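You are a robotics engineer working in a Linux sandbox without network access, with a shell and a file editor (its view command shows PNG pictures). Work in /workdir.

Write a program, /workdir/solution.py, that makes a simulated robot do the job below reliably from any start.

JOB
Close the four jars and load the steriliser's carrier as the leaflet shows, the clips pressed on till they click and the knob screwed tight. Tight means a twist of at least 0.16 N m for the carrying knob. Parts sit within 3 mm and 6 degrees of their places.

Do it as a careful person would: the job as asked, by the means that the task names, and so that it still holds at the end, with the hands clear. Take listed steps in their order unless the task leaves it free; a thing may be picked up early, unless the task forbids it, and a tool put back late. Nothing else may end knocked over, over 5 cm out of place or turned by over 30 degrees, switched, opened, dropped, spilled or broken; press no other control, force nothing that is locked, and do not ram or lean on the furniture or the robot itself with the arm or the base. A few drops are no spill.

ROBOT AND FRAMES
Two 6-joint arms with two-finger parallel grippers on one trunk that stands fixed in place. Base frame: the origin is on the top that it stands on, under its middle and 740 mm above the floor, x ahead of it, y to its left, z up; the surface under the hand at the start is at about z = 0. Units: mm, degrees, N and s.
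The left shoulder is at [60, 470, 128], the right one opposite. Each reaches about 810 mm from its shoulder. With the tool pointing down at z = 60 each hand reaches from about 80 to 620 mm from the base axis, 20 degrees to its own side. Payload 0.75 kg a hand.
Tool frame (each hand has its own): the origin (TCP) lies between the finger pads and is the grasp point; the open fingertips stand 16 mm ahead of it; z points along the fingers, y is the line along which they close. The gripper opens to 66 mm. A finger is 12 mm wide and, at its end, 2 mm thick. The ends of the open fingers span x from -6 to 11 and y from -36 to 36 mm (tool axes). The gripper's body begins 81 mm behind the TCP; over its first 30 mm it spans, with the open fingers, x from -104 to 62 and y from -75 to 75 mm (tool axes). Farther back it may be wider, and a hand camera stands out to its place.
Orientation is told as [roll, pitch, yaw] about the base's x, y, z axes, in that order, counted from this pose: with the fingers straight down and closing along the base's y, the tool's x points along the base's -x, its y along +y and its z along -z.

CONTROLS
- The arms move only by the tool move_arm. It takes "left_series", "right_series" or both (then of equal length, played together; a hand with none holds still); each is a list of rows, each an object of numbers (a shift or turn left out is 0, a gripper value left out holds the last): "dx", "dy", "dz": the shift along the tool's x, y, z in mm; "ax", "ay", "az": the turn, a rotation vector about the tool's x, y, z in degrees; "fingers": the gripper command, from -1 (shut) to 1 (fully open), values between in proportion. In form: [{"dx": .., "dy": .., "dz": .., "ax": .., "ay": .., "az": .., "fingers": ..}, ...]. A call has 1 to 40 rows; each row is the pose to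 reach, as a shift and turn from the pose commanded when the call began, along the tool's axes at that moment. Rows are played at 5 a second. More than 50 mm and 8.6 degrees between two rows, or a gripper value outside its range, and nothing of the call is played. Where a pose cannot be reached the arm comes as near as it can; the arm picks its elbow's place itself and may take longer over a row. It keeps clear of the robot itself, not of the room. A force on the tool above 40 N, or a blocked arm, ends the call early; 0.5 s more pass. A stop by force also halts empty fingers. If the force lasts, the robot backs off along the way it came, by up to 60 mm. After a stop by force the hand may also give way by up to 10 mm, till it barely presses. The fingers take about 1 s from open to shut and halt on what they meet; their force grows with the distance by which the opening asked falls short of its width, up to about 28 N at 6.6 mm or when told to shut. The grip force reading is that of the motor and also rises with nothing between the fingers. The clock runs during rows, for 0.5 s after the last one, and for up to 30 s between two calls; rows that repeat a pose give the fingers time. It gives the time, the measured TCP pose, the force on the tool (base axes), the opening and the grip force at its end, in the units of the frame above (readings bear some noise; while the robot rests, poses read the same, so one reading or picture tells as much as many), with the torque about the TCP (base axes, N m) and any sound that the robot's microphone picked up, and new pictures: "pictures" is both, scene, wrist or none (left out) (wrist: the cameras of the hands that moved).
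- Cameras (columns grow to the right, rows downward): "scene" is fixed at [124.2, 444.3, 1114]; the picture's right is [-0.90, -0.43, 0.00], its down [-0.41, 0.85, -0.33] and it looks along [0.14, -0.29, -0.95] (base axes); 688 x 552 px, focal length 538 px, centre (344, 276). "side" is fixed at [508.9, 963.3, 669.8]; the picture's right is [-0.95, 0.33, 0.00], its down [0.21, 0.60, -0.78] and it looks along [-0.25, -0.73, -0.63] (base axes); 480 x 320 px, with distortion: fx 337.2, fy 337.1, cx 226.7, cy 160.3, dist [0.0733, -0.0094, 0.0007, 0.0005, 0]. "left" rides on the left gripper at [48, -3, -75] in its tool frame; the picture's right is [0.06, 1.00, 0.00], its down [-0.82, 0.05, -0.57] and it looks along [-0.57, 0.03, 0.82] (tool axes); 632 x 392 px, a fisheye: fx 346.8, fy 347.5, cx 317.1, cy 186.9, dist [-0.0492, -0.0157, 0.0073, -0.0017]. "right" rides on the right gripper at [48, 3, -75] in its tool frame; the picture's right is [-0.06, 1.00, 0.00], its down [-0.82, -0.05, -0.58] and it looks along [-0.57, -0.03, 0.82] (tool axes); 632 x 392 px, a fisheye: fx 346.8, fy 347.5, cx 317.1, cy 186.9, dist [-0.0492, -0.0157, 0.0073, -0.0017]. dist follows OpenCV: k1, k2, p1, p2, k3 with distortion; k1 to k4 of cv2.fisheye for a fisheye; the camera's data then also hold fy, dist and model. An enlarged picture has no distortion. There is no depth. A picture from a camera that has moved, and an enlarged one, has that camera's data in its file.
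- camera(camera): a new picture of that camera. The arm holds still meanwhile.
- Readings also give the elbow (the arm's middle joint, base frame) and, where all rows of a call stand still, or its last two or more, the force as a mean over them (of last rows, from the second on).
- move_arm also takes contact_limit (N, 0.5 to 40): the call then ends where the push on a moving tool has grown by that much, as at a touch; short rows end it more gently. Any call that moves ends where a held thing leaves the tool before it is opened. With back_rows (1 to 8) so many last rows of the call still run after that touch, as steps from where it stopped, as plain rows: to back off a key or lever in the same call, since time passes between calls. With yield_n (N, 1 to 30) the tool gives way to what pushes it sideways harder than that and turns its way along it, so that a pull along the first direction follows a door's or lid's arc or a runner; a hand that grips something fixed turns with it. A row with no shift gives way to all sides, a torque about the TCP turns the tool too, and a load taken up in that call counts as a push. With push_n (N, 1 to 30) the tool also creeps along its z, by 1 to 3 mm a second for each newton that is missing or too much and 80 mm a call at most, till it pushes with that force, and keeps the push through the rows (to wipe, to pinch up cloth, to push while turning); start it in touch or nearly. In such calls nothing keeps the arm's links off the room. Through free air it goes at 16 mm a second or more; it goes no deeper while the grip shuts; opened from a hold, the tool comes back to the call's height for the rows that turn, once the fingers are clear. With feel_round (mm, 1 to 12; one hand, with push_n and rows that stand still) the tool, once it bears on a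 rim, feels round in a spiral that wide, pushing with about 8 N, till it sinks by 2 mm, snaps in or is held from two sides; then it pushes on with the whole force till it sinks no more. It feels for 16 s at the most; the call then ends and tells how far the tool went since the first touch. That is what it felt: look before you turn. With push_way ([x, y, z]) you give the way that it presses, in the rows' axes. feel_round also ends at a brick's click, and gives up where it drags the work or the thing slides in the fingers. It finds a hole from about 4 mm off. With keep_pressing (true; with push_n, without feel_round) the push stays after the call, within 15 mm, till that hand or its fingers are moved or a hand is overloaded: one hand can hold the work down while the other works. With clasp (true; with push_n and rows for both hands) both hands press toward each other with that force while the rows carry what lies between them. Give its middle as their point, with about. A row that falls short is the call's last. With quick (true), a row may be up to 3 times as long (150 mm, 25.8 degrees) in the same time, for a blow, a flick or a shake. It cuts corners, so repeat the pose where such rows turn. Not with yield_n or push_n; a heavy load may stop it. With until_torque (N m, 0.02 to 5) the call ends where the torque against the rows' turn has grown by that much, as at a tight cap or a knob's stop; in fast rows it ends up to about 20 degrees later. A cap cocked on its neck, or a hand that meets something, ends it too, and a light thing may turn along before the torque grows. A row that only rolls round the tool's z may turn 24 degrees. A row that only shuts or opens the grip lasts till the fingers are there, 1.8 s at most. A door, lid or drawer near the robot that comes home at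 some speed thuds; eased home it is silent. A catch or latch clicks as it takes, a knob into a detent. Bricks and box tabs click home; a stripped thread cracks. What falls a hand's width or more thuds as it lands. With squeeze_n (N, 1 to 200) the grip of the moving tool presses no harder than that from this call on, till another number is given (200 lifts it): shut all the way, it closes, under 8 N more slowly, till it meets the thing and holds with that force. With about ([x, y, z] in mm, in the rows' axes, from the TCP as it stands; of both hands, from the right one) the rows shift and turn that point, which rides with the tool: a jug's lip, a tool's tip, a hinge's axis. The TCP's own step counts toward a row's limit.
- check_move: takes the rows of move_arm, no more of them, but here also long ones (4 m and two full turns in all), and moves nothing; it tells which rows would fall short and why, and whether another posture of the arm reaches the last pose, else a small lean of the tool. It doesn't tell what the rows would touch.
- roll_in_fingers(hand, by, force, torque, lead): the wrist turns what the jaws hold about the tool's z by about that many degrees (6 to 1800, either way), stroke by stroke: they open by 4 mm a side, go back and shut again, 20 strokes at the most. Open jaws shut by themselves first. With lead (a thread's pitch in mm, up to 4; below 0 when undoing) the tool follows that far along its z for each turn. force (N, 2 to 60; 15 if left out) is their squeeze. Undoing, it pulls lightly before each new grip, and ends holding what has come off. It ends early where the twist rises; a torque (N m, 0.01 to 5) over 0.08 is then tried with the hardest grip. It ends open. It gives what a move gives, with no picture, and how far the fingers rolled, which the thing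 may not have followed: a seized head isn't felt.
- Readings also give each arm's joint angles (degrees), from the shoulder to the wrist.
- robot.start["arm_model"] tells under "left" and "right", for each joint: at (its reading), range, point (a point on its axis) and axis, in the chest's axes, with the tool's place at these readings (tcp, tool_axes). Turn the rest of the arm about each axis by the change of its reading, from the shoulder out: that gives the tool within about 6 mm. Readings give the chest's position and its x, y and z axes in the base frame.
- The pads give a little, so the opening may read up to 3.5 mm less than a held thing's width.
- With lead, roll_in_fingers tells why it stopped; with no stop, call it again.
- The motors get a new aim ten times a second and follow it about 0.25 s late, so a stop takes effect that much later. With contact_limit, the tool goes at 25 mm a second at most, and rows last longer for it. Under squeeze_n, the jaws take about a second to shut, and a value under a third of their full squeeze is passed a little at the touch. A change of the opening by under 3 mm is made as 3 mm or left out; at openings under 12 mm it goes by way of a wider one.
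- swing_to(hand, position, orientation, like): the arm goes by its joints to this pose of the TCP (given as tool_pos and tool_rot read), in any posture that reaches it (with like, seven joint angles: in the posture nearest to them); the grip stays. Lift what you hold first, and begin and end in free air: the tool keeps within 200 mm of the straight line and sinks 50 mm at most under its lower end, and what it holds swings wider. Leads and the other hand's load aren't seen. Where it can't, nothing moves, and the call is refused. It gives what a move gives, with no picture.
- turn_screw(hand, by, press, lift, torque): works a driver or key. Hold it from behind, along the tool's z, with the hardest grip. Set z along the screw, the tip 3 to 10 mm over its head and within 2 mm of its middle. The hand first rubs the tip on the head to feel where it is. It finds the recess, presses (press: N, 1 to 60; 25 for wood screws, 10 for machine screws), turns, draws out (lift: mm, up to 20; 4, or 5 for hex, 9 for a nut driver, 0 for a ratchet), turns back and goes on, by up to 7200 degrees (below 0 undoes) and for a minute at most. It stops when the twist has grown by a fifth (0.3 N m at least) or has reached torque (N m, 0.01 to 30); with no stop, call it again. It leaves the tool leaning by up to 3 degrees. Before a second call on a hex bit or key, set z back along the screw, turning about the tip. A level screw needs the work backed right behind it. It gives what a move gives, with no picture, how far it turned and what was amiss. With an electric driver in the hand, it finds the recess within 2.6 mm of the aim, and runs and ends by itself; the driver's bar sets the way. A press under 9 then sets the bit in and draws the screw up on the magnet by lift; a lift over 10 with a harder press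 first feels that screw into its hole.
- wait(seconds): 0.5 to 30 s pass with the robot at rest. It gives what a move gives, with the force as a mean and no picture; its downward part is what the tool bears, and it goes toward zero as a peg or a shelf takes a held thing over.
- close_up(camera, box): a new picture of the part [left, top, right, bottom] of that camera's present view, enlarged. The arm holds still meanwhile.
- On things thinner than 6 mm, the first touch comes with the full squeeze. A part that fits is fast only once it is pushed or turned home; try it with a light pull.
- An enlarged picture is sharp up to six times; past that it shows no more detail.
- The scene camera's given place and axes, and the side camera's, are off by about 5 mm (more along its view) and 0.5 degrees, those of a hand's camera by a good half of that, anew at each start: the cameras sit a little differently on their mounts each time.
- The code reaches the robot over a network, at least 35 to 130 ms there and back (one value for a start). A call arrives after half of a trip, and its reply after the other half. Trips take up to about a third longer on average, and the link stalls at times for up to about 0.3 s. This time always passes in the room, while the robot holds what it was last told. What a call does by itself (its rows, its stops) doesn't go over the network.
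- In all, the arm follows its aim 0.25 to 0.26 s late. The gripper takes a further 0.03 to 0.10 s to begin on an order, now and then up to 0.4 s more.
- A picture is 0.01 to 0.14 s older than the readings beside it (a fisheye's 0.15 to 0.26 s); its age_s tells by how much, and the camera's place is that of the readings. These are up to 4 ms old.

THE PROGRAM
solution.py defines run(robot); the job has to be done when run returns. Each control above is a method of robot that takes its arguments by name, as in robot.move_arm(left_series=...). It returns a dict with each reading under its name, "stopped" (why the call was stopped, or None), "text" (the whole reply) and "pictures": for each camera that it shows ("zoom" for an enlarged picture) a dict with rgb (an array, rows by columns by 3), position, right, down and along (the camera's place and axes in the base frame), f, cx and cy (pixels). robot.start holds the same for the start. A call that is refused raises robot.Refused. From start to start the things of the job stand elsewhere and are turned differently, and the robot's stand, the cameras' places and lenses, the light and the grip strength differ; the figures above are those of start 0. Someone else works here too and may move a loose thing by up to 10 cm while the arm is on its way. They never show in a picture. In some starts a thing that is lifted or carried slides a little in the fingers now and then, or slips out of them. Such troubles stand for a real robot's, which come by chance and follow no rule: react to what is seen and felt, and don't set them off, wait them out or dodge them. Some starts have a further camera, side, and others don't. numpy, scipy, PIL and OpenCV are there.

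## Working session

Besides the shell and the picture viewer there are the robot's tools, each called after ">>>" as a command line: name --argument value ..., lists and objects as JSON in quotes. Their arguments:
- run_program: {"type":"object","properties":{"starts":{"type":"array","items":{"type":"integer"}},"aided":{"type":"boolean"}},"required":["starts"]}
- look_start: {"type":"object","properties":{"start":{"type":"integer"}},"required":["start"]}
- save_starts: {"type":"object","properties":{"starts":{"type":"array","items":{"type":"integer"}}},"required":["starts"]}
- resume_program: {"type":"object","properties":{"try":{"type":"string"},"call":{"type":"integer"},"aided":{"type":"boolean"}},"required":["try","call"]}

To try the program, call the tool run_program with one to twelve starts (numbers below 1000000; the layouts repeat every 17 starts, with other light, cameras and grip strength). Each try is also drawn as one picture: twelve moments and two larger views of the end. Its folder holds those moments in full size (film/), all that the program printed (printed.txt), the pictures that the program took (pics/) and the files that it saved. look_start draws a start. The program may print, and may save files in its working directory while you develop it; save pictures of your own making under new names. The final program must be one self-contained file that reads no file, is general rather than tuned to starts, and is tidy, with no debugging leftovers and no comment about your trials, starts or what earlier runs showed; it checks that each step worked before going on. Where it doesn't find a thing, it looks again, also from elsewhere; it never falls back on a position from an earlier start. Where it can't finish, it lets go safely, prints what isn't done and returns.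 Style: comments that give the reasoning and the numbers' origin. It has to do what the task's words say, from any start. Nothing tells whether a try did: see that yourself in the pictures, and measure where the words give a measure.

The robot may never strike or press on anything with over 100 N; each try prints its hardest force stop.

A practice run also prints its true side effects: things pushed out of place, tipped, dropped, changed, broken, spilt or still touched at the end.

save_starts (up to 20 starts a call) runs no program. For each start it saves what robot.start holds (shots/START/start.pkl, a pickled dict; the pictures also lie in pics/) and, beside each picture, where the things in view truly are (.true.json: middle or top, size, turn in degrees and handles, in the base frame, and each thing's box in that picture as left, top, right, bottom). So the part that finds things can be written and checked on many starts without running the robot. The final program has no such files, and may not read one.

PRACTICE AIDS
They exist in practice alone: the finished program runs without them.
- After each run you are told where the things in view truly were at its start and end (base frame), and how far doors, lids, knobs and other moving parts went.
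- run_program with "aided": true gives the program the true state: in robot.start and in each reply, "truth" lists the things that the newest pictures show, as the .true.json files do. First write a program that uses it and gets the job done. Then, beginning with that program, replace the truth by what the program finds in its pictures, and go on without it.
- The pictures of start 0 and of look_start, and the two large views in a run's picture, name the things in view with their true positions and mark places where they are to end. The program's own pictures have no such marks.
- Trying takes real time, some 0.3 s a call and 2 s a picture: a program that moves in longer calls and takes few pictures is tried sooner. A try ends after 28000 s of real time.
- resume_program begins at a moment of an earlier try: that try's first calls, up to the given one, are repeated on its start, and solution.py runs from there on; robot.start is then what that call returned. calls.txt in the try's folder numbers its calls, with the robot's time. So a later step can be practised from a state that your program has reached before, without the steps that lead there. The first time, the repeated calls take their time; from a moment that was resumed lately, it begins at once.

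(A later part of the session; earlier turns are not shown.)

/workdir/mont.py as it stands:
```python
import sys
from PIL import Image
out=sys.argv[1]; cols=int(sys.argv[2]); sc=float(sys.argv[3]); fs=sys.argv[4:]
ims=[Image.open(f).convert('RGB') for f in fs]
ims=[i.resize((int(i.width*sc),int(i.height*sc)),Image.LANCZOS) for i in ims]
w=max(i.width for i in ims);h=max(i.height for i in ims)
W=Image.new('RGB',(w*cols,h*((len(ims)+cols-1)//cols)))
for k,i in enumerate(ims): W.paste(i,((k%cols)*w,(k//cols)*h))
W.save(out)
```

>>> run_program --starts '[245,246,247,248,249,250,251,252,253,255,257,260]' --aided true

```text
start 245: the program ran to its end; ended at 1788 s after 1082 calls; force stops 0; side effects: none; picture: runs/039_start245/film.png
truly, at the start (base frame, mm): jar carrier middle [410.0, 13.0, 74.0], turned -92.0 degrees; cherry jar middle [451.0, 220.0, 41.0], turned -63.0 degrees; rubber seal middle [272.0, -196.0, 18.0], turned 180.0 degrees; glass lid middle [345.0, 290.0, 9.0], turned -140.0 degrees; bean jar middle [441.0, 322.0, 41.0], turned -76.0 degrees; rubber seal middle [272.0, -280.0, 18.0], turned 180.0 degrees; glass lid middle [187.0, 123.0, 9.0], turned -138.0 degrees; mirabelle jar middle [465.0, 499.0, 41.0], turned -134.0 degrees; rubber seal middle [271.0, -364.0, 18.0], turned 180.0 degrees; glass lid middle [207.0, 214.0, 9.0], turned 3.0 degrees; damson jar middle [594.0, 17.0, 41.0], turned 108.0 degrees; rubber seal middle [271.0, -448.0, 18.0], turned 180.0 degrees; glass lid middle [340.0, 182.0, 9.0], turned 79.0 degrees; preserving thermometer middle [618.0, -137.0, 98.0], turned -91.0 degrees; spring clip middle [698.0, -325.0, 7.0], turned -66.0 degrees; spring clip middle [179.0, 20.0, 7.0], turned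 -126.0 degrees
truly, at the end (base frame, mm): jar carrier middle [408.0, 13.0, 74.0], turned -91.0 degrees; cherry jar middle [455.0, 60.0, 53.0], turned -86.0 degrees; rubber seal middle [459.0, 64.0, 92.0], turned 44.0 degrees; glass lid middle [360.0, -33.0, 95.0], turned -36.0 degrees; bean jar middle [455.0, -35.0, 53.0], turned 84.0 degrees; rubber seal middle [364.0, -29.0, 92.0], turned 44.0 degrees; glass lid middle [455.0, -34.0, 95.0], turned -140.0 degrees; mirabelle jar middle [363.0, 60.0, 53.0], turned 179.0 degrees; rubber seal middle [366.0, 56.0, 92.0], turned -46.0 degrees; glass lid middle [456.0, 61.0, 95.0], turned 152.0 degrees; damson jar middle [361.0, -33.0, 53.0], turned 149.0 degrees; rubber seal middle [458.0, -39.0, 92.0], turned -47.0 degrees; glass lid middle [363.0, 60.0, 95.0], turned 76.0 degrees; preserving thermometer middle [496.0, 12.0, 104.0], turned -75.0 degrees; spring clip middle [361.0, -33.0, 99.0], turned 88.0 degrees; spring clip middle [455.0, 60.0, 99.0], turned -91.0 degrees
The jars are closed and the carrier is loaded.

start 246: the program ran to its end; ended at 1974 s after 1211 calls; force stops 0; side effects: none; picture: runs/039_start246/film.png
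truly, at the start (base frame, mm): jar carrier middle [383.0, 57.0, 74.0], turned -91.0 degrees; cherry jar middle [469.0, 519.0, 41.0], turned -87.0 degrees; rubber seal middle [276.0, -128.0, 18.0], turned -175.0 degrees; glass lid middle [412.0, 399.0, 9.0], turned -86.0 degrees; bean jar middle [423.0, 282.0, 41.0], turned 55.0 degrees; rubber seal middle [284.0, -211.0, 18.0], turned -175.0 degrees; glass lid middle [518.0, 291.0, 9.0], turned 82.0 degrees; mirabelle jar middle [449.0, 602.0, 41.0], turned 95.0 degrees; rubber seal middle [292.0, -295.0, 18.0], turned -175.0 degrees; glass lid middle [200.0, 119.0, 9.0], turned 47.0 degrees; damson jar middle [206.0, 286.0, 41.0], turned -2.0 degrees; rubber seal middle [300.0, -379.0, 18.0], turned -175.0 degrees; glass lid middle [317.0, 529.0, 9.0], turned 64.0 degrees; preserving thermometer middle [554.0, -121.0, 98.0], turned -90.0 degrees; spring clip middle [433.0, -124.0, 7.0], turned 35.0 degrees; spring clip middle [154.0, -23.0, 7.0], turned -81.0 degrees
truly, at the end (base frame, mm): jar carrier middle [382.0, 57.0, 74.0], turned -91.0 degrees; cherry jar middle [429.0, 103.0, 53.0], turned -90.0 degrees; rubber seal middle [340.0, 100.0, 92.0], turned -47.0 degrees; glass lid middle [429.0, 103.0, 95.0], turned -70.0 degrees; bean jar middle [428.0, 9.0, 53.0], turned 56.0 degrees; rubber seal middle [338.0, 14.0, 92.0], turned 43.0 degrees; glass lid middle [334.0, 10.0, 95.0], turned 5.0 degrees; mirabelle jar middle [336.0, 104.0, 53.0], turned 7.0 degrees; rubber seal middle [431.0, 5.0, 92.0], turned -47.0 degrees; glass lid middle [337.0, 103.0, 95.0], turned 61.0 degrees; damson jar middle [334.0, 11.0, 53.0], turned -55.0 degrees; rubber seal middle [433.0, 106.0, 92.0], turned 46.0 degrees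; glass lid middle [428.0, 8.0, 95.0], turned -101.0 degrees; preserving thermometer middle [471.0, 57.0, 104.0], turned -1.0 degrees; spring clip middle [429.0, 103.0, 99.0], turned -90.0 degrees; spring clip middle [336.0, 104.0, 99.0], turned 88.0 degrees
Trouble: the clip sits askew
Trouble: the left hand has met something
Trouble: the clip sits askew
The jars are closed and the carrier is loaded.

start 247: the program ran to its end; ended at 1935 s after 1177 calls; force stops 0; side effects: none; picture: runs/039_start247/film.png
truly, at the start (base frame, mm): jar carrier middle [390.0, 50.0, 74.0], turned -90.0 degrees; cherry jar middle [424.0, 514.0, 41.0], turned -162.0 degrees; rubber seal middle [197.0, -14.0, 18.0], turned 176.0 degrees; glass lid middle [312.0, 224.0, 9.0], turned -161.0 degrees; bean jar middle [148.0, 192.0, 41.0], turned -8.0 degrees; rubber seal middle [191.0, -97.0, 18.0], turned 176.0 degrees; glass lid middle [514.0, 219.0, 9.0], turned -99.0 degrees; mirabelle jar middle [518.0, 326.0, 41.0], turned 26.0 degrees; rubber seal middle [185.0, -181.0, 18.0], turned 176.0 degrees; glass lid middle [206.0, 99.0, 9.0], turned -119.0 degrees; damson jar middle [361.0, 337.0, 41.0], turned -62.0 degrees; rubber seal middle [180.0, -265.0, 18.0], turned 176.0 degrees; glass lid middle [526.0, 462.0, 9.0], turned 52.0 degrees; preserving thermometer middle [555.0, -122.0, 98.0], turned -101.0 degrees; spring clip middle [618.0, 49.0, 7.0], turned -179.0 degrees; spring clip middle [644.0, -17.0, 7.0], turned 5.0 degrees
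truly, at the end (base frame, mm): jar carrier middle [390.0, 50.0, 74.0], turned -90.0 degrees; cherry jar middle [437.0, 97.0, 53.0], turned 88.0 degrees; rubber seal middle [441.0, 100.0, 92.0], turned 44.0 degrees; glass lid middle [437.0, 97.0, 95.0], turned -117.0 degrees; bean jar middle [436.0, 4.0, 53.0], turned -143.0 degrees; rubber seal middle [347.0, 94.0, 92.0], turned -46.0 degrees; glass lid middle [344.0, 97.0, 95.0], turned -70.0 degrees; mirabelle jar middle [344.0, 98.0, 53.0], turned -21.0 degrees; rubber seal middle [347.0, 7.0, 92.0], turned 45.0 degrees; glass lid middle [436.0, 5.0, 95.0], turned -120.0 degrees; damson jar middle [344.0, 3.0, 53.0], turned -137.0 degrees; rubber seal middle [439.0, 0.0, 92.0], turned -45.0 degrees; glass lid middle [344.0, 3.0, 95.0], turned -82.0 degrees; preserving thermometer middle [478.0, 50.0, 104.0], turned -141.0 degrees; spring clip middle [437.0, 97.0, 99.0], turned 89.0 degrees; spring clip middle [344.0, 98.0, 99.0], turned 89.0 degrees
Trouble: the lid is not where it was
Trouble: the right arm was stopped: stopped in row 7 (right hand): the held thing left the tool; the commanded pose is now the measured one
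Trouble: the clip is not where it was
The jars are closed and the carrier is loaded.

start 248: the program ran to its end; ended at 1665 s after 1051 calls; force stops 0; side effects: none; picture: runs/039_start248/film.png
truly, at the start (base frame, mm): jar carrier middle [340.0, 0.0, 74.0], turned -90.0 degrees; cherry jar middle [364.0, 402.0, 41.0], turned 56.0 degrees; rubber seal middle [243.0, -190.0, 18.0], turned 178.0 degrees; glass lid middle [162.0, 120.0, 9.0], turned 128.0 degrees; bean jar middle [141.0, 217.0, 41.0], turned 41.0 degrees; rubber seal middle [241.0, -274.0, 18.0], turned 178.0 degrees; glass lid middle [308.0, 555.0, 9.0], turned 176.0 degrees; mirabelle jar middle [479.0, 512.0, 41.0], turned 149.0 degrees; rubber seal middle [238.0, -358.0, 18.0], turned 178.0 degrees; glass lid middle [415.0, 209.0, 9.0], turned -156.0 degrees; damson jar middle [514.0, -41.0, 41.0], turned -107.0 degrees; rubber seal middle [236.0, -442.0, 18.0], turned 178.0 degrees; glass lid middle [162.0, 340.0, 9.0], turned 170.0 degrees; preserving thermometer middle [357.0, -196.0, 98.0], turned -107.0 degrees; spring clip middle [87.0, -129.0, 7.0], turned 161.0 degrees; spring clip middle [410.0, -314.0, 7.0], turned -117.0 degrees
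truly, at the end (base frame, mm): jar carrier middle [339.0, 0.0, 74.0], turned -89.0 degrees; cherry jar middle [384.0, 46.0, 53.0], turned -34.0 degrees; rubber seal middle [390.0, -50.0, 92.0], turned -44.0 degrees; glass lid middle [385.0, -47.0, 95.0], turned 142.0 degrees; bean jar middle [386.0, -47.0, 53.0], turned -112.0 degrees; rubber seal middle [297.0, -42.0, 92.0], turned 46.0 degrees; glass lid middle [385.0, 46.0, 95.0], turned 146.0 degrees; mirabelle jar middle [293.0, 47.0, 53.0], turned 76.0 degrees; rubber seal middle [296.0, 44.0, 92.0], turned -44.0 degrees; glass lid middle [293.0, 47.0, 95.0], turned 175.0 degrees; damson jar middle [293.0, -46.0, 53.0], turned -149.0 degrees; rubber seal middle [387.0, 50.0, 92.0], turned 54.0 degrees; glass lid middle [294.0, -46.0, 95.0], turned -84.0 degrees; preserving thermometer middle [427.0, 1.0, 104.0], turned -120.0 degrees; spring clip middle [384.0, 46.0, 99.0], turned 91.0 degrees; spring clip middle [293.0, 47.0, 99.0], turned 91.0 degrees
The jars are closed and the carrier is loaded.

start 249: the program ran to its end; ended at 1705 s after 1104 calls; force stops 0; side effects: none; picture: runs/039_start249/film.png
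truly, at the start (base frame, mm): jar carrier middle [390.0, -50.0, 74.0], turned -90.0 degrees; cherry jar middle [284.0, 204.0, 41.0], turned 57.0 degrees; rubber seal middle [195.0, -242.0, 18.0], turned -169.0 degrees; glass lid middle [187.0, -109.0, 9.0], turned 163.0 degrees; bean jar middle [325.0, 102.0, 41.0], turned -92.0 degrees; rubber seal middle [211.0, -325.0, 18.0], turned -169.0 degrees; glass lid middle [351.0, 435.0, 9.0], turned -137.0 degrees; mirabelle jar middle [207.0, 348.0, 41.0], turned -136.0 degrees; rubber seal middle [227.0, -407.0, 18.0], turned -169.0 degrees; glass lid middle [428.0, 152.0, 9.0], turned -131.0 degrees; damson jar middle [446.0, 255.0, 41.0], turned 152.0 degrees; rubber seal middle [243.0, -490.0, 18.0], turned -169.0 degrees; glass lid middle [159.0, 46.0, 9.0], turned 54.0 degrees; preserving thermometer middle [581.0, -211.0, 98.0], turned -120.0 degrees; spring clip middle [627.0, -89.0, 7.0], turned 13.0 degrees; spring clip middle [615.0, -319.0, 7.0], turned -162.0 degrees
truly, at the end (base frame, mm): jar carrier middle [390.0, -50.0, 74.0], turned -90.0 degrees; cherry jar middle [436.0, -4.0, 53.0], turned -81.0 degrees; rubber seal middle [440.0, -100.0, 92.0], turned -46.0 degrees; glass lid middle [345.0, -96.0, 95.0], turned 147.0 degrees; bean jar middle [436.0, -97.0, 53.0], turned -59.0 degrees; rubber seal middle [348.0, -94.0, 92.0], turned 46.0 degrees; glass lid middle [436.0, -5.0, 95.0], turned -60.0 degrees; mirabelle jar middle [344.0, -2.0, 53.0], turned -135.0 degrees; rubber seal middle [440.0, -1.0, 92.0], turned 45.0 degrees; glass lid middle [344.0, -3.0, 95.0], turned -99.0 degrees; damson jar middle [344.0, -97.0, 53.0], turned 37.0 degrees; rubber seal middle [348.0, -6.0, 92.0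], turned -43.0 degrees; glass lid middle [437.0, -97.0, 95.0], turned -37.0 degrees; preserving thermometer middle [479.0, -50.0, 104.0], turned 2.0 degrees; spring clip middle [436.0, -97.0, 99.0], turned -90.0 degrees; spring clip middle [344.0, -97.0, 99.0], turned 91.0 degrees
Trouble: the lid was missed
Trouble: the lid is not where it was
The jars are closed and the carrier is loaded.

start 250: the program ran to its end; ended at 1811 s after 1126 calls; force stops 0; side effects: none; picture: runs/039_start250/film.png
truly, at the start (base frame, mm): jar carrier middle [343.0, 39.0, 74.0], turned -1.0 degrees; cherry jar middle [442.0, 546.0, 41.0], turned 7.0 degrees; rubber seal middle [280.0, -140.0, 18.0], turned -179.0 degrees; glass lid middle [543.0, -72.0, 9.0], turned -2.0 degrees; bean jar middle [462.0, 317.0, 41.0], turned -91.0 degrees; rubber seal middle [281.0, -224.0, 18.0], turned -179.0 degrees; glass lid middle [121.0, 300.0, 9.0], turned 149.0 degrees; mirabelle jar middle [536.0, 222.0, 41.0], turned -59.0 degrees; rubber seal middle [283.0, -308.0, 18.0], turned -179.0 degrees; glass lid middle [403.0, 220.0, 9.0], turned 28.0 degrees; damson jar middle [322.0, 330.0, 41.0], turned 22.0 degrees; rubber seal middle [284.0, -392.0, 18.0], turned -179.0 degrees; glass lid middle [268.0, 499.0, 9.0], turned -9.0 degrees; preserving thermometer middle [533.0, -165.0, 98.0], turned -88.0 degrees; spring clip middle [615.0, 8.0, 7.0], turned 164.0 degrees; spring clip middle [113.0, -121.0, 7.0], turned -75.0 degrees
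truly, at the end (base frame, mm): jar carrier middle [343.0, 39.0, 74.0], turned -1.0 degrees; cherry jar middle [296.0, 86.0, 53.0], turned -68.0 degrees; rubber seal middle [301.0, -3.0, 92.0], turned 45.0 degrees; glass lid middle [389.0, -10.0, 95.0], turned 89.0 degrees; bean jar middle [391.0, 85.0, 53.0], turned 178.0 degrees; rubber seal middle [385.0, -6.0, 92.0], turned 136.0 degrees; glass lid middle [297.0, -8.0, 95.0], turned 133.0 degrees; mirabelle jar middle [296.0, -7.0, 53.0], turned -137.0 degrees; rubber seal middle [396.0, 89.0, 92.0], turned 44.0 degrees; glass lid middle [296.0, 87.0, 95.0], turned -1.0 degrees; damson jar middle [389.0, -9.0, 53.0], turned 39.0 degrees; rubber seal middle [292.0, 90.0, 92.0], turned 132.0 degrees; glass lid middle [392.0, 85.0, 95.0], turned -100.0 degrees; preserving thermometer middle [345.0, 127.0, 104.0], turned 29.0 degrees; spring clip middle [296.0, 86.0, 99.0], turned 0.0 degrees; spring clip middle [296.0, -7.0, 99.0], turned 179.0 degrees
Trouble: the seal is not where it was
Trouble: the clip hangs askew
Trouble: the clip sits askew
The jars are closed and the carrier is loaded.

start 251: the program ran to its end; ended at 1863 s after 1139 calls; force stops 0; side effects: none; picture: runs/039_start251/film.png
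truly, at the start (base frame, mm): jar carrier middle [390.0, 50.0, 74.0], turned -90.0 degrees; cherry jar middle [442.0, 525.0, 41.0], turned -126.0 degrees; rubber seal middle [270.0, -117.0, 18.0], turned -177.0 degrees; glass lid middle [428.0, 320.0, 9.0], turned 131.0 degrees; bean jar middle [428.0, 222.0, 41.0], turned -35.0 degrees; rubber seal middle [274.0, -201.0, 18.0], turned -177.0 degrees; glass lid middle [202.0, 509.0, 9.0], turned -125.0 degrees; mirabelle jar middle [129.0, 240.0, 41.0], turned 91.0 degrees; rubber seal middle [278.0, -285.0, 18.0], turned -177.0 degrees; glass lid middle [301.0, 302.0, 9.0], turned 179.0 degrees; damson jar middle [426.0, 415.0, 41.0], turned -84.0 degrees; rubber seal middle [282.0, -369.0, 18.0], turned -177.0 degrees; glass lid middle [222.0, 197.0, 9.0], turned 167.0 degrees; preserving thermometer middle [396.0, -172.0, 98.0], turned -99.0 degrees; spring clip middle [650.0, -128.0, 7.0], turned -135.0 degrees; spring clip middle [600.0, 12.0, 7.0], turned -116.0 degrees
truly, at the end (base frame, mm): jar carrier middle [390.0, 50.0, 74.0], turned -90.0 degrees; cherry jar middle [436.0, 97.0, 53.0], turned -124.0 degrees; rubber seal middle [439.0, 100.0, 92.0], turned 45.0 degrees; glass lid middle [343.0, 95.0, 95.0], turned 102.0 degrees; bean jar middle [437.0, 3.0, 53.0], turned 164.0 degrees; rubber seal middle [348.0, 6.0, 92.0], turned 44.0 degrees; glass lid middle [437.0, 3.0, 95.0], turned -4.0 degrees; mirabelle jar middle [343.0, 96.0, 53.0], turned 124.0 degrees; rubber seal middle [441.0, -1.0, 92.0], turned -43.0 degrees; glass lid middle [344.0, 2.0, 95.0], turned 120.0 degrees; damson jar middle [344.0, 2.0, 53.0], turned -178.0 degrees; rubber seal middle [346.0, 92.0, 92.0], turned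 -45.0 degrees; glass lid middle [436.0, 96.0, 95.0], turned -133.0 degrees; preserving thermometer middle [479.0, 50.0, 104.0], turned -144.0 degrees; spring clip middle [343.0, 96.0, 99.0], turned 90.0 degrees; spring clip middle [436.0, 97.0, 99.0], turned -91.0 degrees
Trouble: the clip is not where it was
The jars are closed and the carrier is loaded.

start 252: the program ran to its end; ended at 1811 s after 1147 calls; force stops 0; side effects: none; picture: runs/039_start252/film.png
truly, at the start (base frame, mm): jar carrier middle [327.0, -4.0, 74.0], turned -93.0 degrees; cherry jar middle [54.0, 149.0, 41.0], turned 1.0 degrees; rubber seal middle [240.0, -174.0, 18.0], turned -180.0 degrees; glass lid middle [433.0, 244.0, 9.0], turned -58.0 degrees; bean jar middle [344.0, 197.0, 41.0], turned -10.0 degrees; rubber seal middle [240.0, -258.0, 18.0], turned -180.0 degrees; glass lid middle [269.0, 406.0, 9.0], turned -175.0 degrees; mirabelle jar middle [467.0, 470.0, 41.0], turned -119.0 degrees; rubber seal middle [240.0, -342.0, 18.0], turned -180.0 degrees; glass lid middle [83.0, 331.0, 9.0], turned -11.0 degrees; damson jar middle [316.0, 320.0, 41.0], turned 19.0 degrees; rubber seal middle [240.0, -426.0, 18.0], turned -180.0 degrees; glass lid middle [255.0, 199.0, 9.0], turned -150.0 degrees; preserving thermometer middle [347.0, -280.0, 98.0], turned -86.0 degrees; spring clip middle [597.0, -32.0, 7.0], turned 8.0 degrees; spring clip middle [73.0, -163.0, 7.0], turned -157.0 degrees
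truly, at the end (base frame, mm): jar carrier middle [260.0, 14.0, 74.0], turned -94.0 degrees; cherry jar middle [310.0, 58.0, 53.0], turned -34.0 degrees; rubber seal middle [219.0, 60.0, 92.0], turned -50.0 degrees; glass lid middle [211.0, -30.0, 95.0], turned -122.0 degrees; bean jar middle [303.0, -36.0, 53.0], turned 174.0 degrees; rubber seal middle [215.0, -25.0, 92.0], turned 41.0 degrees; glass lid middle [216.0, 64.0, 95.0], turned 120.0 degrees; mirabelle jar middle [216.0, 63.0, 53.0], turned 176.0 degrees; rubber seal middle [307.0, -41.0, 92.0], turned -50.0 degrees; glass lid middle [304.0, -36.0, 95.0], turned -104.0 degrees; damson jar middle [211.0, -29.0, 53.0], turned -56.0 degrees; rubber seal middle [315.0, 61.0, 92.0], turned 41.0 degrees; glass lid middle [310.0, 58.0, 95.0], turned 161.0 degrees; preserving thermometer middle [348.0, 7.0, 104.0], turned -40.0 degrees; spring clip middle [216.0, 63.0, 99.0], turned 84.0 degrees; spring clip middle [303.0, -36.0, 99.0], turned -95.0 degrees
Trouble: the left camera's views of the carrier do not agree
Trouble: the clip lies otherwise than was planned for
The jars are closed and the carrier is loaded.

start 253: the program ran to its end; ended at 2015 s after 1245 calls; force stops 0; side effects: none; picture: runs/039_start253/film.png
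truly, at the start (base frame, mm): jar carrier middle [420.0, -49.0, 74.0], turned -91.0 degrees; cherry jar middle [220.0, 66.0, 41.0], turned 126.0 degrees; rubber seal middle [202.0, -246.0, 18.0], turned -164.0 degrees; glass lid middle [313.0, 187.0, 9.0], turned -174.0 degrees; bean jar middle [223.0, -35.0, 41.0], turned 2.0 degrees; rubber seal middle [225.0, -327.0, 18.0], turned -164.0 degrees; glass lid middle [425.0, 517.0, 9.0], turned 27.0 degrees; mirabelle jar middle [216.0, 215.0, 41.0], turned 41.0 degrees; rubber seal middle [248.0, -408.0, 18.0], turned -164.0 degrees; glass lid middle [494.0, 225.0, 9.0], turned 12.0 degrees; damson jar middle [402.0, 307.0, 41.0], turned 91.0 degrees; rubber seal middle [271.0, -489.0, 18.0], turned -164.0 degrees; glass lid middle [244.0, 323.0, 9.0], turned -92.0 degrees; preserving thermometer middle [542.0, -304.0, 98.0], turned -96.0 degrees; spring clip middle [574.0, -104.0, 7.0], turned -111.0 degrees; spring clip middle [234.0, -112.0, 7.0], turned 175.0 degrees
truly, at the end (base frame, mm): jar carrier middle [419.0, -49.0, 74.0], turned -90.0 degrees; cherry jar middle [466.0, -4.0, 53.0], turned -126.0 degrees; rubber seal middle [378.0, -92.0, 92.0], turned 44.0 degrees; glass lid middle [466.0, -96.0, 95.0], turned -144.0 degrees; bean jar middle [466.0, -96.0, 53.0], turned 18.0 degrees; rubber seal middle [470.0, -101.0, 92.0], turned -46.0 degrees; glass lid middle [374.0, -97.0, 95.0], turned 133.0 degrees; mirabelle jar middle [372.0, -3.0, 53.0], turned 88.0 degrees; rubber seal middle [469.0, -1.0, 92.0], turned 44.0 degrees; glass lid middle [372.0, -4.0, 95.0], turned 6.0 degrees; damson jar middle [373.0, -96.0, 53.0], turned -147.0 degrees; rubber seal middle [375.0, -7.0, 92.0], turned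 -43.0 degrees; glass lid middle [465.0, -4.0, 95.0], turned 42.0 degrees; preserving thermometer middle [507.0, -50.0, 104.0], turned -47.0 degrees; spring clip middle [466.0, -96.0, 99.0], turned -90.0 degrees; spring clip middle [372.0, -3.0, 99.0], turned 89.0 degrees
Trouble: the bean jar is not where it was
Trouble: the right arm was stopped: stopped in row 10 (right hand): the held thing left the tool; the commanded pose is now the measured one
Trouble: the seal is not where it was
Trouble: the right hand has met something
Trouble: the right hand has met something
Trouble: the right hand has met something
Trouble: the right hand has met something
Trouble: the clip hangs askew
Trouble: the right hand has met something
The jars are closed and the carrier is loaded.

start 255: the program ran to its end; ended at 1890 s after 1208 calls; force stops 0; side effects: none; picture: runs/039_start255/film.png
truly, at the start (base frame, mm): jar carrier middle [374.0, 45.0, 74.0], turned -92.0 degrees; cherry jar middle [193.0, 301.0, 41.0], turned -99.0 degrees; rubber seal middle [223.0, -137.0, 18.0], turned 178.0 degrees; glass lid middle [552.0, 182.0, 9.0], turned 3.0 degrees; bean jar middle [488.0, 333.0, 41.0], turned 152.0 degrees; rubber seal middle [220.0, -221.0, 18.0], turned 178.0 degrees; glass lid middle [178.0, 41.0, 9.0], turned 155.0 degrees; mirabelle jar middle [474.0, 588.0, 41.0], turned 169.0 degrees; rubber seal middle [217.0, -305.0, 18.0], turned 178.0 degrees; glass lid middle [425.0, 451.0, 9.0], turned 24.0 degrees; damson jar middle [554.0, 74.0, 41.0], turned 128.0 degrees; rubber seal middle [214.0, -389.0, 18.0], turned 178.0 degrees; glass lid middle [209.0, 419.0, 9.0], turned 134.0 degrees; preserving thermometer middle [573.0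, -156.0, 98.0], turned -92.0 degrees; spring clip middle [649.0, -237.0, 7.0], turned 86.0 degrees; spring clip middle [551.0, -19.0, 7.0], turned -44.0 degrees
truly, at the end (base frame, mm): jar carrier middle [374.0, 46.0, 74.0], turned -92.0 degrees; cherry jar middle [422.0, 91.0, 53.0], turned -32.0 degrees; rubber seal middle [426.0, 94.0, 92.0], turned 42.0 degrees; glass lid middle [327.0, 2.0, 95.0], turned -76.0 degrees; bean jar middle [418.0, -3.0, 53.0], turned -41.0 degrees; rubber seal middle [331.0, 90.0, 92.0], turned -45.0 degrees; glass lid middle [418.0, -3.0, 95.0], turned 78.0 degrees; mirabelle jar middle [328.0, 94.0, 53.0], turned 109.0 degrees; rubber seal middle [421.0, -8.0, 92.0], turned -49.0 degrees; glass lid middle [327.0, 93.0, 95.0], turned -22.0 degrees; damson jar middle [326.0, 2.0, 53.0], turned 168.0 degrees; rubber seal middle [330.0, 6.0, 92.0], turned 42.0 degrees; glass lid middle [422.0, 90.0, 95.0], turned 118.0 degrees; preserving thermometer middle [575.0, -157.0, 98.0], turned -93.0 degrees; spring clip middle [422.0, 91.0, 99.0], turned -92.0 degrees; spring clip middle [328.0, 94.0, 99.0], turned -92.0 degrees
Trouble: the carrier is not where it was
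Trouble: the carrier is not where it was
Trouble: the carrier is not where it was
Trouble: the carrier is not where it was
Trouble: the carrier is not where it was
Trouble: the carrier is not where it was
Trouble: the carrier is not where it was
Trouble: the carrier is not where it was
Trouble: the carrier is not where it was
Trouble: the carrier is not where it was
Gave up: the carrier is not where it was
Not done: thermometer not in place (1)

start 257: the program ran to its end; ended at 1843 s after 1118 calls; force stops 1, the hardest at 40 N; side effects: none; picture: runs/039_start257/film.png
truly, at the start (base frame, mm): jar carrier middle [395.0, -51.0, 74.0], turned -89.0 degrees; cherry jar middle [403.0, 212.0, 41.0], turned -27.0 degrees; rubber seal middle [283.0, -239.0, 18.0], turned -180.0 degrees; glass lid middle [330.0, 116.0, 9.0], turned 75.0 degrees; bean jar middle [203.0, -9.0, 41.0], turned 116.0 degrees; rubber seal middle [284.0, -323.0, 18.0], turned -180.0 degrees; glass lid middle [172.0, 246.0, 9.0], turned -145.0 degrees; mirabelle jar middle [399.0, 389.0, 41.0], turned -34.0 degrees; rubber seal middle [285.0, -407.0, 18.0], turned -180.0 degrees; glass lid middle [527.0, 275.0, 9.0], turned -50.0 degrees; damson jar middle [267.0, 240.0, 41.0], turned 66.0 degrees; rubber seal middle [285.0, -491.0, 18.0], turned -180.0 degrees; glass lid middle [208.0, 424.0, 9.0], turned 13.0 degrees; preserving thermometer middle [509.0, -225.0, 98.0], turned -105.0 degrees; spring clip middle [581.0, -41.0, 7.0], turned -123.0 degrees; spring clip middle [387.0, -320.0, 7.0], turned 153.0 degrees
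truly, at the end (base frame, mm): jar carrier middle [395.0, -51.0, 74.0], turned -89.0 degrees; cherry jar middle [441.0, -3.0, 53.0], turned -172.0 degrees; rubber seal middle [447.0, -99.0, 92.0], turned -44.0 degrees; glass lid middle [444.0, -95.0, 95.0], turned 74.0 degrees; bean jar middle [443.0, -96.0, 53.0], turned 142.0 degrees; rubber seal middle [354.0, -94.0, 92.0], turned 46.0 degrees; glass lid middle [441.0, -4.0, 95.0], turned 98.0 degrees; mirabelle jar middle [348.0, -7.0, 53.0], turned -34.0 degrees; rubber seal middle [351.0, -10.0, 92.0], turned -47.0 degrees; glass lid middle [348.0, -7.0, 95.0], turned -124.0 degrees; damson jar middle [349.0, -99.0, 53.0], turned -84.0 degrees; rubber seal middle [445.0, 0.0, 92.0], turned 49.0 degrees; glass lid middle [349.0, -98.0, 95.0], turned 176.0 degrees; preserving thermometer middle [483.0, -48.0, 104.0], turned -118.0 degrees; spring clip middle [443.0, -96.0, 99.0], turned -91.0 degrees; spring clip middle [348.0, -7.0, 99.0], turned 92.0 degrees
Trouble: the bean jar is not where it was
Trouble: the right arm was stopped: stopped in row 10 (right hand): the held thing left the tool; the commanded pose is now the measured one
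Trouble: the lid is not where it was
The jars are closed and the carrier is loaded.

start 260: the program ran to its end; ended at 1841 s after 1186 calls; force stops 0; side effects: none; picture: runs/039_start260/film.png
truly, at the start (base frame, mm): jar carrier middle [368.0, 65.0, 74.0], turned -84.0 degrees; cherry jar middle [150.0, 674.0, 25.0], turned 165.0 degrees; rubber seal middle [280.0, -137.0, 18.0], turned 179.0 degrees; glass lid middle [620.0, 37.0, 9.0], turned 156.0 degrees; bean jar middle [351.0, 425.0, 41.0], turned -17.0 degrees; rubber seal middle [279.0, -221.0, 18.0], turned 179.0 degrees; glass lid middle [319.0, 269.0, 9.0], turned 84.0 degrees; mirabelle jar middle [422.0, 273.0, 41.0], turned -107.0 degrees; rubber seal middle [278.0, -305.0, 18.0], turned 179.0 degrees; glass lid middle [462.0, 365.0, 9.0], turned 61.0 degrees; damson jar middle [222.0, 353.0, 41.0], turned -132.0 degrees; rubber seal middle [276.0, -389.0, 18.0], turned 179.0 degrees; glass lid middle [461.0, 597.0, 9.0], turned -166.0 degrees; preserving thermometer middle [548.0, -176.0, 98.0], turned -104.0 degrees; spring clip middle [605.0, -65.0, 7.0], turned 58.0 degrees; spring clip middle [412.0, -146.0, 7.0], turned -123.0 degrees
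truly, at the end (base frame, mm): jar carrier middle [368.0, 65.0, 74.0], turned -84.0 degrees; cherry jar middle [409.0, 115.0, 53.0], turned 32.0 degrees; rubber seal middle [413.0, 120.0, 92.0], turned 51.0 degrees; glass lid middle [419.0, 25.0, 95.0], turned 72.0 degrees; bean jar middle [419.0, 24.0, 53.0], turned -129.0 degrees; rubber seal middle [320.0, 103.0, 92.0], turned -39.0 degrees; glass lid middle [410.0, 115.0, 95.0], turned 120.0 degrees; mirabelle jar middle [316.0, 106.0, 53.0], turned -145.0 degrees; rubber seal middle [331.0, 16.0, 92.0], turned 49.0 degrees; glass lid middle [315.0, 105.0, 95.0], turned 21.0 degrees; damson jar middle [327.0, 13.0, 53.0], turned 162.0 degrees; rubber seal middle [423.0, 20.0, 92.0], turned -41.0 degrees; glass lid middle [327.0, 12.0, 95.0], turned 79.0 degrees; preserving thermometer middle [456.0, 74.0, 104.0], turned -37.0 degrees; spring clip middle [316.0, 106.0, 99.0], turned 95.0 degrees; spring clip middle [419.0, 24.0, 99.0], turned -84.0 degrees
The jars are closed and the carrier is loaded.
```

```bash
cd /workdir; ls runs/039_start255/film runs/039_start255/pics | head -40; for s in 255; do echo == $s; sed -n '/TIGHT/,$p' runs/039_start$s/out.txt | cut -c1-175 | head -40; done
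```

```text
runs/039_start255/film:
00_0s.png
01_58s.png
02_96s.png
03_168s.png
04_303s.png
05_472s.png
06_652s.png
07_891s.png
08_1101s.png
09_1354s.png
10_1585s.png
11_1890s.png

runs/039_start255/pics:
000_left.json
000_left.png
000_right.json
000_right.png
000_scene.json
000_scene.png
000_side.json
000_side.png
017_scene.json
017_scene.png
018_zoom.json
018_zoom.png
019_zoom.json
019_zoom.png
020_zoom.json
020_zoom.png
021_zoom.json
021_zoom.png
022_zoom.json
022_zoom.png
023_zoom.json
023_zoom.png
024_zoom.json
024_zoom.png
025_zoom.json
== 255
[1082] TIGHT True 7 [374.28  54.11 136.2 ] t 1699.7
[1085] measure knob moved [-0.2   0.12 -0.84  0.05 -0.03  0.08] score 0.91 seen 1.00
[1085] TIGHT [374.08  54.23 135.36]
[1085] plan [('right', 3, 45, [462.0, 52.0])] 2.02
[1093] measure thermometer moved [-0.13 -1.19 -0.47 -0.38 -0.14 -0.53] score 0.94 seen 1.00
[1096]   settle [-0.17  0.03  0.73]
[1098] measure thermometer moved [0.01 0.08 0.25 0.06 0.01 2.07] score 0.89 seen 1.00
[1099]   in 8 [-1.27  0.76  0.16]
[1100]   in 0 [ 0.27 -0.82  0.43]
[1101] gripped 12.6 32.4 skew 0
[1102]   lift [-0.5  -0.33 -0.74]
[1104] in hand thermometer [21.47  1.9  24.78 -0.53 12.26 -0.51] score 0.62 0.88 seen 0.87 open 12.6 slide [-4.07  0.01  5.21 -0.53 12.07 -0.51] WIDE !
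[1107] measure carrier moved [ 0.08  0.4   0.03  0.08 -0.05  0.16] score 0.42 seen 0.38
[1109] measure carrier moved [ 3.51 -3.66  0.06  0.12  0.1   0.26] score 0.41 seen 0.39
[1109] TROUBLE the carrier is not where it was ['  File "solution.py", line 2100, in look_at', '           ~~~~~~~~~~~~^^^^^^^^^^^^^^^^^^^^^^^^^^^^^', '    raise Lost(thing)']
[1115] carrier now [-0.25  0.18  0.    0.    0.   -0.06] 0.6643616915341731
[1118] measure carrier moved [ 0.35  0.02  0.02  0.18 -0.   -0.38] score 0.43 seen 0.41
[1120] measure carrier moved [ 0.54 -0.18  0.01  0.04 -0.01  0.13] score 0.44 seen 0.40
[1120] TROUBLE the carrier is not where it was ['  File "solution.py", line 2100, in look_at', '           ~~~~~~~~~~~~^^^^^^^^^^^^^^^^^^^^^^^^^^^^^', '    raise Lost(thing)']
[1125] carrier now [ 0. -0.  0.  0.  0.  0.] 0.66236978935277
[1128] measure carrier moved [ 0.24 -0.29  0.06 -0.01 -0.11  1.7 ] score 0.43 seen 0.40
[1130] measure carrier moved [ 0.25 -0.27 -0.06  0.1   0.03  0.78] score 0.42 seen 0.40
[1130] TROUBLE the carrier is not where it was ['  File "solution.py", line 2100, in look_at', '           ~~~~~~~~~~~~^^^^^^^^^^^^^^^^^^^^^^^^^^^^^', '    raise Lost(thing)']
[1135] carrier now [0. 0. 0. 0. 0. 0.] 0.6642727851793859
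[1136] SURPRISE [-0.07  0.79 -2.6  -0.08  1.44 -0.07] [ 47.24  32.55  37.87  10.48  81.14 153.05]
[1138] measure carrier moved [ 0.64 -0.34 -0.07  0.23  0.16 -1.74] score 0.44 seen 0.41
[1140] measure carrier moved [ 0.49 -0.39 -0.03  0.22  0.12 -0.22] score 0.40 seen 0.43
[1140] TROUBLE the carrier is not where it was ['  File "solution.py", line 2100, in look_at', '           ~~~~~~~~~~~~^^^^^^^^^^^^^^^^^^^^^^^^^^^^^', '    raise Lost(thing)']
[1145] carrier now [-0. -0.  0.  0.  0. -0.] 0.6623554950019634
[1148] measure carrier moved [ 0.58 -0.21  0.05  0.25  0.14 -0.01] score 0.44 seen 0.40
[1150] measure carrier moved [ 0.31 -0.1   0.    0.06  0.01  0.08] score 0.45 seen 0.39
[1150] TROUBLE the carrier is not where it was ['  File "solution.py", line 2100, in look_at', '           ~~~~~~~~~~~~^^^^^^^^^^^^^^^^^^^^^^^^^^^^^', '    raise Lost(thing)']
[1155] carrier now [ 0.01 -0.    0.    0.    0.    0.  ] 0.6628615215675998
[1158] measure carrier moved [ 0.28 -0.06  0.02 -0.   -0.11  0.59] score 0.41 seen 0.38
[1160] measure carrier moved [ 7.7  -6.18  0.08 -0.05  0.03  0.12] score 0.40 seen 0.37
[1160] TROUBLE the carrier is not where it was ['  File "solution.py", line 2100, in look_at', '           ~~~~~~~~~~~~^^^^^^^^^^^^^^^^^^^^^^^^^^^^^', '    raise Lost(thing)']
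[1165] carrier now [-0.01 -0.    0.    0.    0.    0.  ] 0.6617961940226144
[1168] measure carrier moved [ 0.17 -0.    0.07  0.28  0.17 -0.08] score 0.45 seen 0.40
[1170] measure carrier moved [ 0.48 -0.08  0.03  0.17  0.01 -0.29] score 0.47 seen 0.40
[1170] TROUBLE the carrier is not where it was ['  File "solution.py", line 2100, in look_at', '           ~~~~~~~~~~~~^^^^^^^^^^^^^^^^^^^^^^^^^^^^^', '    raise Lost(thing)']
```

```bash
cd /workdir && grep -E 'PLACED seal|PRESSED|LET GO seal|truth rubber|PLACED|TROUBLE' runs/039_start248/out.txt | cut -c1-150 | sed -n 4,60p; cat dev/track.py
```

```text
[233] PLACED cherry jar [ 0.66 -0.44  0.97] 1.3440770869134795 0.1621191482707593 t 392.0
[271] LET GO seal [0.66 1.57 1.31] 0.08878384290747476 1.8830320034752515
[271]    truth rubber seal [392.0, -51.0, 92.0] -45.0 2 [90.0, 95.0]
[284] PRESSED [0.39 0.31 1.03] 0.23609158217266213 0.5582956540173093
[284]    truth rubber seal [391.0, -51.0, 92.0] -45.0 0 [90.0, 94.0]
[284] PLACED seal [0.39 0.31 1.03] 0.23609158217266213 0.5582956540173093 t 477.0
[284]    truth rubber seal [391.0, -51.0, 92.0] -45.0 0 [90.0, 94.0]
[317] LET GO seal [0.54 0.48 0.67] -0.010857679392046293 1.159928542016318
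[317]    truth rubber seal [298.0, -41.0, 92.0] 45.0 1 [90.0, 94.0]
[330] PRESSED [-1.07 -0.3   0.73] -0.3291626227118627 0.5346447676299667
[330]    truth rubber seal [297.0, -43.0, 92.0] 45.0 0 [90.0, 94.0]
[330] PLACED seal [-1.07 -0.3   0.73] -0.3291626227118627 0.5346447676299667 t 541.7
[330]    truth rubber seal [297.0, -43.0, 92.0] 45.0 0 [90.0, 94.0]
[362] LET GO seal [0.13 0.37 2.96] -0.2850781539309821 0.19620380576272234
[362]    truth rubber seal [296.0, 43.0, 94.0] -45.0 0 [92.0, 96.0]
[375] PRESSED [ 0.46 -0.07  2.15] -0.44467374574682594 2.022442724805268
[375]    truth rubber seal [296.0, 43.0, 93.0] -45.0 3 [89.0, 97.0]
[388] PRESSED [0.28 1.48 1.66] -0.23482601080954169 1.153457133618436
[388]    truth rubber seal [297.0, 44.0, 93.0] -45.0 2 [90.0, 96.0]
[388] PLACED seal [0.28 1.48 1.66] -0.23482601080954169 1.153457133618436 t 642.1
[388]    truth rubber seal [297.0, 44.0, 93.0] -45.0 2 [90.0, 96.0]
[423] LET GO seal [0.29 0.43 0.65] 0.5603449383485781 0.35152812595937694
[423]    truth rubber seal [389.0, 50.0, 92.0] 53.0 0 [90.0, 94.0]
[437] PRESSED [0.18 0.89 1.03] 2.167373636164939 0.17385329685647682
[437]    truth rubber seal [389.0, 50.0, 92.0] 53.0 0 [90.0, 94.0]
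[437] PLACED seal [0.18 0.89 1.03] 2.167373636164939 0.17385329685647682 t 719.9
[437]    truth rubber seal [389.0, 50.0, 92.0] 53.0 0 [90.0, 94.0]
[474] PLACED lid [-0.23  0.67  0.98] 0.03277291386444858 0.18127353911697136 t 764.4
[510] PLACED lid [ 0.75 -0.54  1.66] -0.03266442141885051 1.4471658013471278 t 812.1
[543] PLACED lid [-0.16  0.12  1.01] 0.6710918917372908 0.10159239126673739 t 853.2
[576] PLACED lid [ 0.23 -0.1   0.87] -0.12323433466630718 0.16134153029486645 t 894.3
[684] PLACED clip [0. 0. 0.] 0.0 0.0 t 1050.5
[763] PLACED clip [0. 0. 0.] 0.0 0.0 t 1158.5
[813] PLACED clip [0. 0. 0.] 0.0 0.0 t 1239.9
[881] PLACED clip [0. 0. 0.] 0.0 0.0 t 1336.1
[912] PLACED knob [-0.   0.   8.5] 0.0 0.0 t 1382.6
[1049] PLACED thermometer [-0.85 -0.31  0.12] -0.16648733238801583 0.22138558207444933 t 1654.8
# usage: track.py run name  -> true moves of a thing + sounds
exec(open('dev/lib.py').read())
st,calls,S=load('runs/'+sys.argv[1]);last={}
for i,(n,k,r) in enumerate(calls):
    if not isinstance(r,dict): continue
    if r.get('heard'): print(i+1,n,'HEARD',r['heard'],r['t'])
    for j,t in enumerate(r.get('truth') or []):
        if any(a in t['name'] for a in sys.argv[2:]):
            c=np.array(t['centre']);L=last.setdefault(t['name'],[])
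            if not L or min(length(c-x) for x in L[-1 if 'jar' in t['name'] else 0:])>3: print(i+1,n,t['name'],t['centre'],t['yaw'],t['tilt']);L.append(c)
```

```bash
cd /workdir && sed -n '/^\[388\] PLACED/,/^\[437\] PLACED/p' runs/039_start248/out.txt | cut -c1-170; R=runs/039_start248; Q=runs/039_start255; python3 mont.py /tmp/m.png 4 0.62 $R/v039[0-9]* $R/v04[0-3]* $Q/v1104* $Q/v1107* $Q/v1118*
```

```text
[388] PLACED seal [0.28 1.48 1.66] -0.23482601080954169 1.153457133618436 t 642.1
[388]    truth rubber seal [297.0, 44.0, 93.0] -45.0 2 [90.0, 96.0]
[388] plan [('right', 77, 15, [399.0, 42.0])] 2.63
[393] measure seal moved [-1.65  0.64 -0.96 -0.26 -0.36  0.29] score 0.97 seen 1.00
[396]   settle [-1.09 -0.1  -0.29]
[398] measure seal moved [-0.1  -0.37  0.23  0.03 -0.02 -0.08] score 0.99 seen 0.58
[399]   in 8 [0.37 0.12 0.4 ]
[400]   in 0 [0.27 0.55 0.44]
[401] gripped 4.5 33.0 skew 0
[402]   lift [-0.19 -0.06 -0.91]
[404] in hand seal [-2.74 -0.4  -0.59 -0.6   0.08  5.42] score 0.99 0.98 seen 0.40 open 4.5 slide [ 0.89 -0.5   0.24 -0.61  0.27  5.42] 
[408] measure cherry jar moved [ 0.02  0.25 -0.3  -0.16  0.09 -0.6 ] score 0.80 seen 0.75
[411] in hand seal [ 0.13  0.02  0.23  0.18  0.82 -0.07] score 0.94 0.94 seen 0.41 open 4.5 slide [ 0.9  -0.47  0.37 -0.39  1.08  5.35] 
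[413]   settle [-0.6   0.22 -0.54]
[415]   settle [-1.09  0.41 -0.32]
[417]   settle [-0.26  0.17  0.06]
[418]   down 5.0 [0.07 0.54 6.2 ] [11.9, 18.8, 2.3] None None
[423] measure seal moved [-0.3  -0.25 -2.35 -0.46  0.14  0.65] score 0.78 seen 1.00
[423] LET GO seal [0.29 0.43 0.65] 0.5603449383485781 0.35152812595937694
[423]    truth rubber seal [389.0, 50.0, 92.0] 53.0 0 [90.0, 94.0]
[427]   settle [ 0.51 -0.95 -2.19]
[429]   settle [ 0.07 -0.16  0.38]
[430]   press [ 0.31 -0.3   1.62] [16.3, 15.6, 1.0] None None
[431]   press [ 0.32 -0.57  1.34] [12.5, 13.7, 8.0] None None
[432]   press [ 0.35 -0.46  1.24] [1.3, 2.5, 12.6] None None
[437] measure seal moved [-0.4   0.26  0.38  0.1  -0.23  1.61] score 0.79 seen 1.00
[437] PRESSED [0.18 0.89 1.03] 2.167373636164939 0.17385329685647682
[437]    truth rubber seal [389.0, 50.0, 92.0] 53.0 0 [90.0, 94.0]
[437] PLACED seal [0.18 0.89 1.03] 2.167373636164939 0.17385329685647682 t 719.9
```

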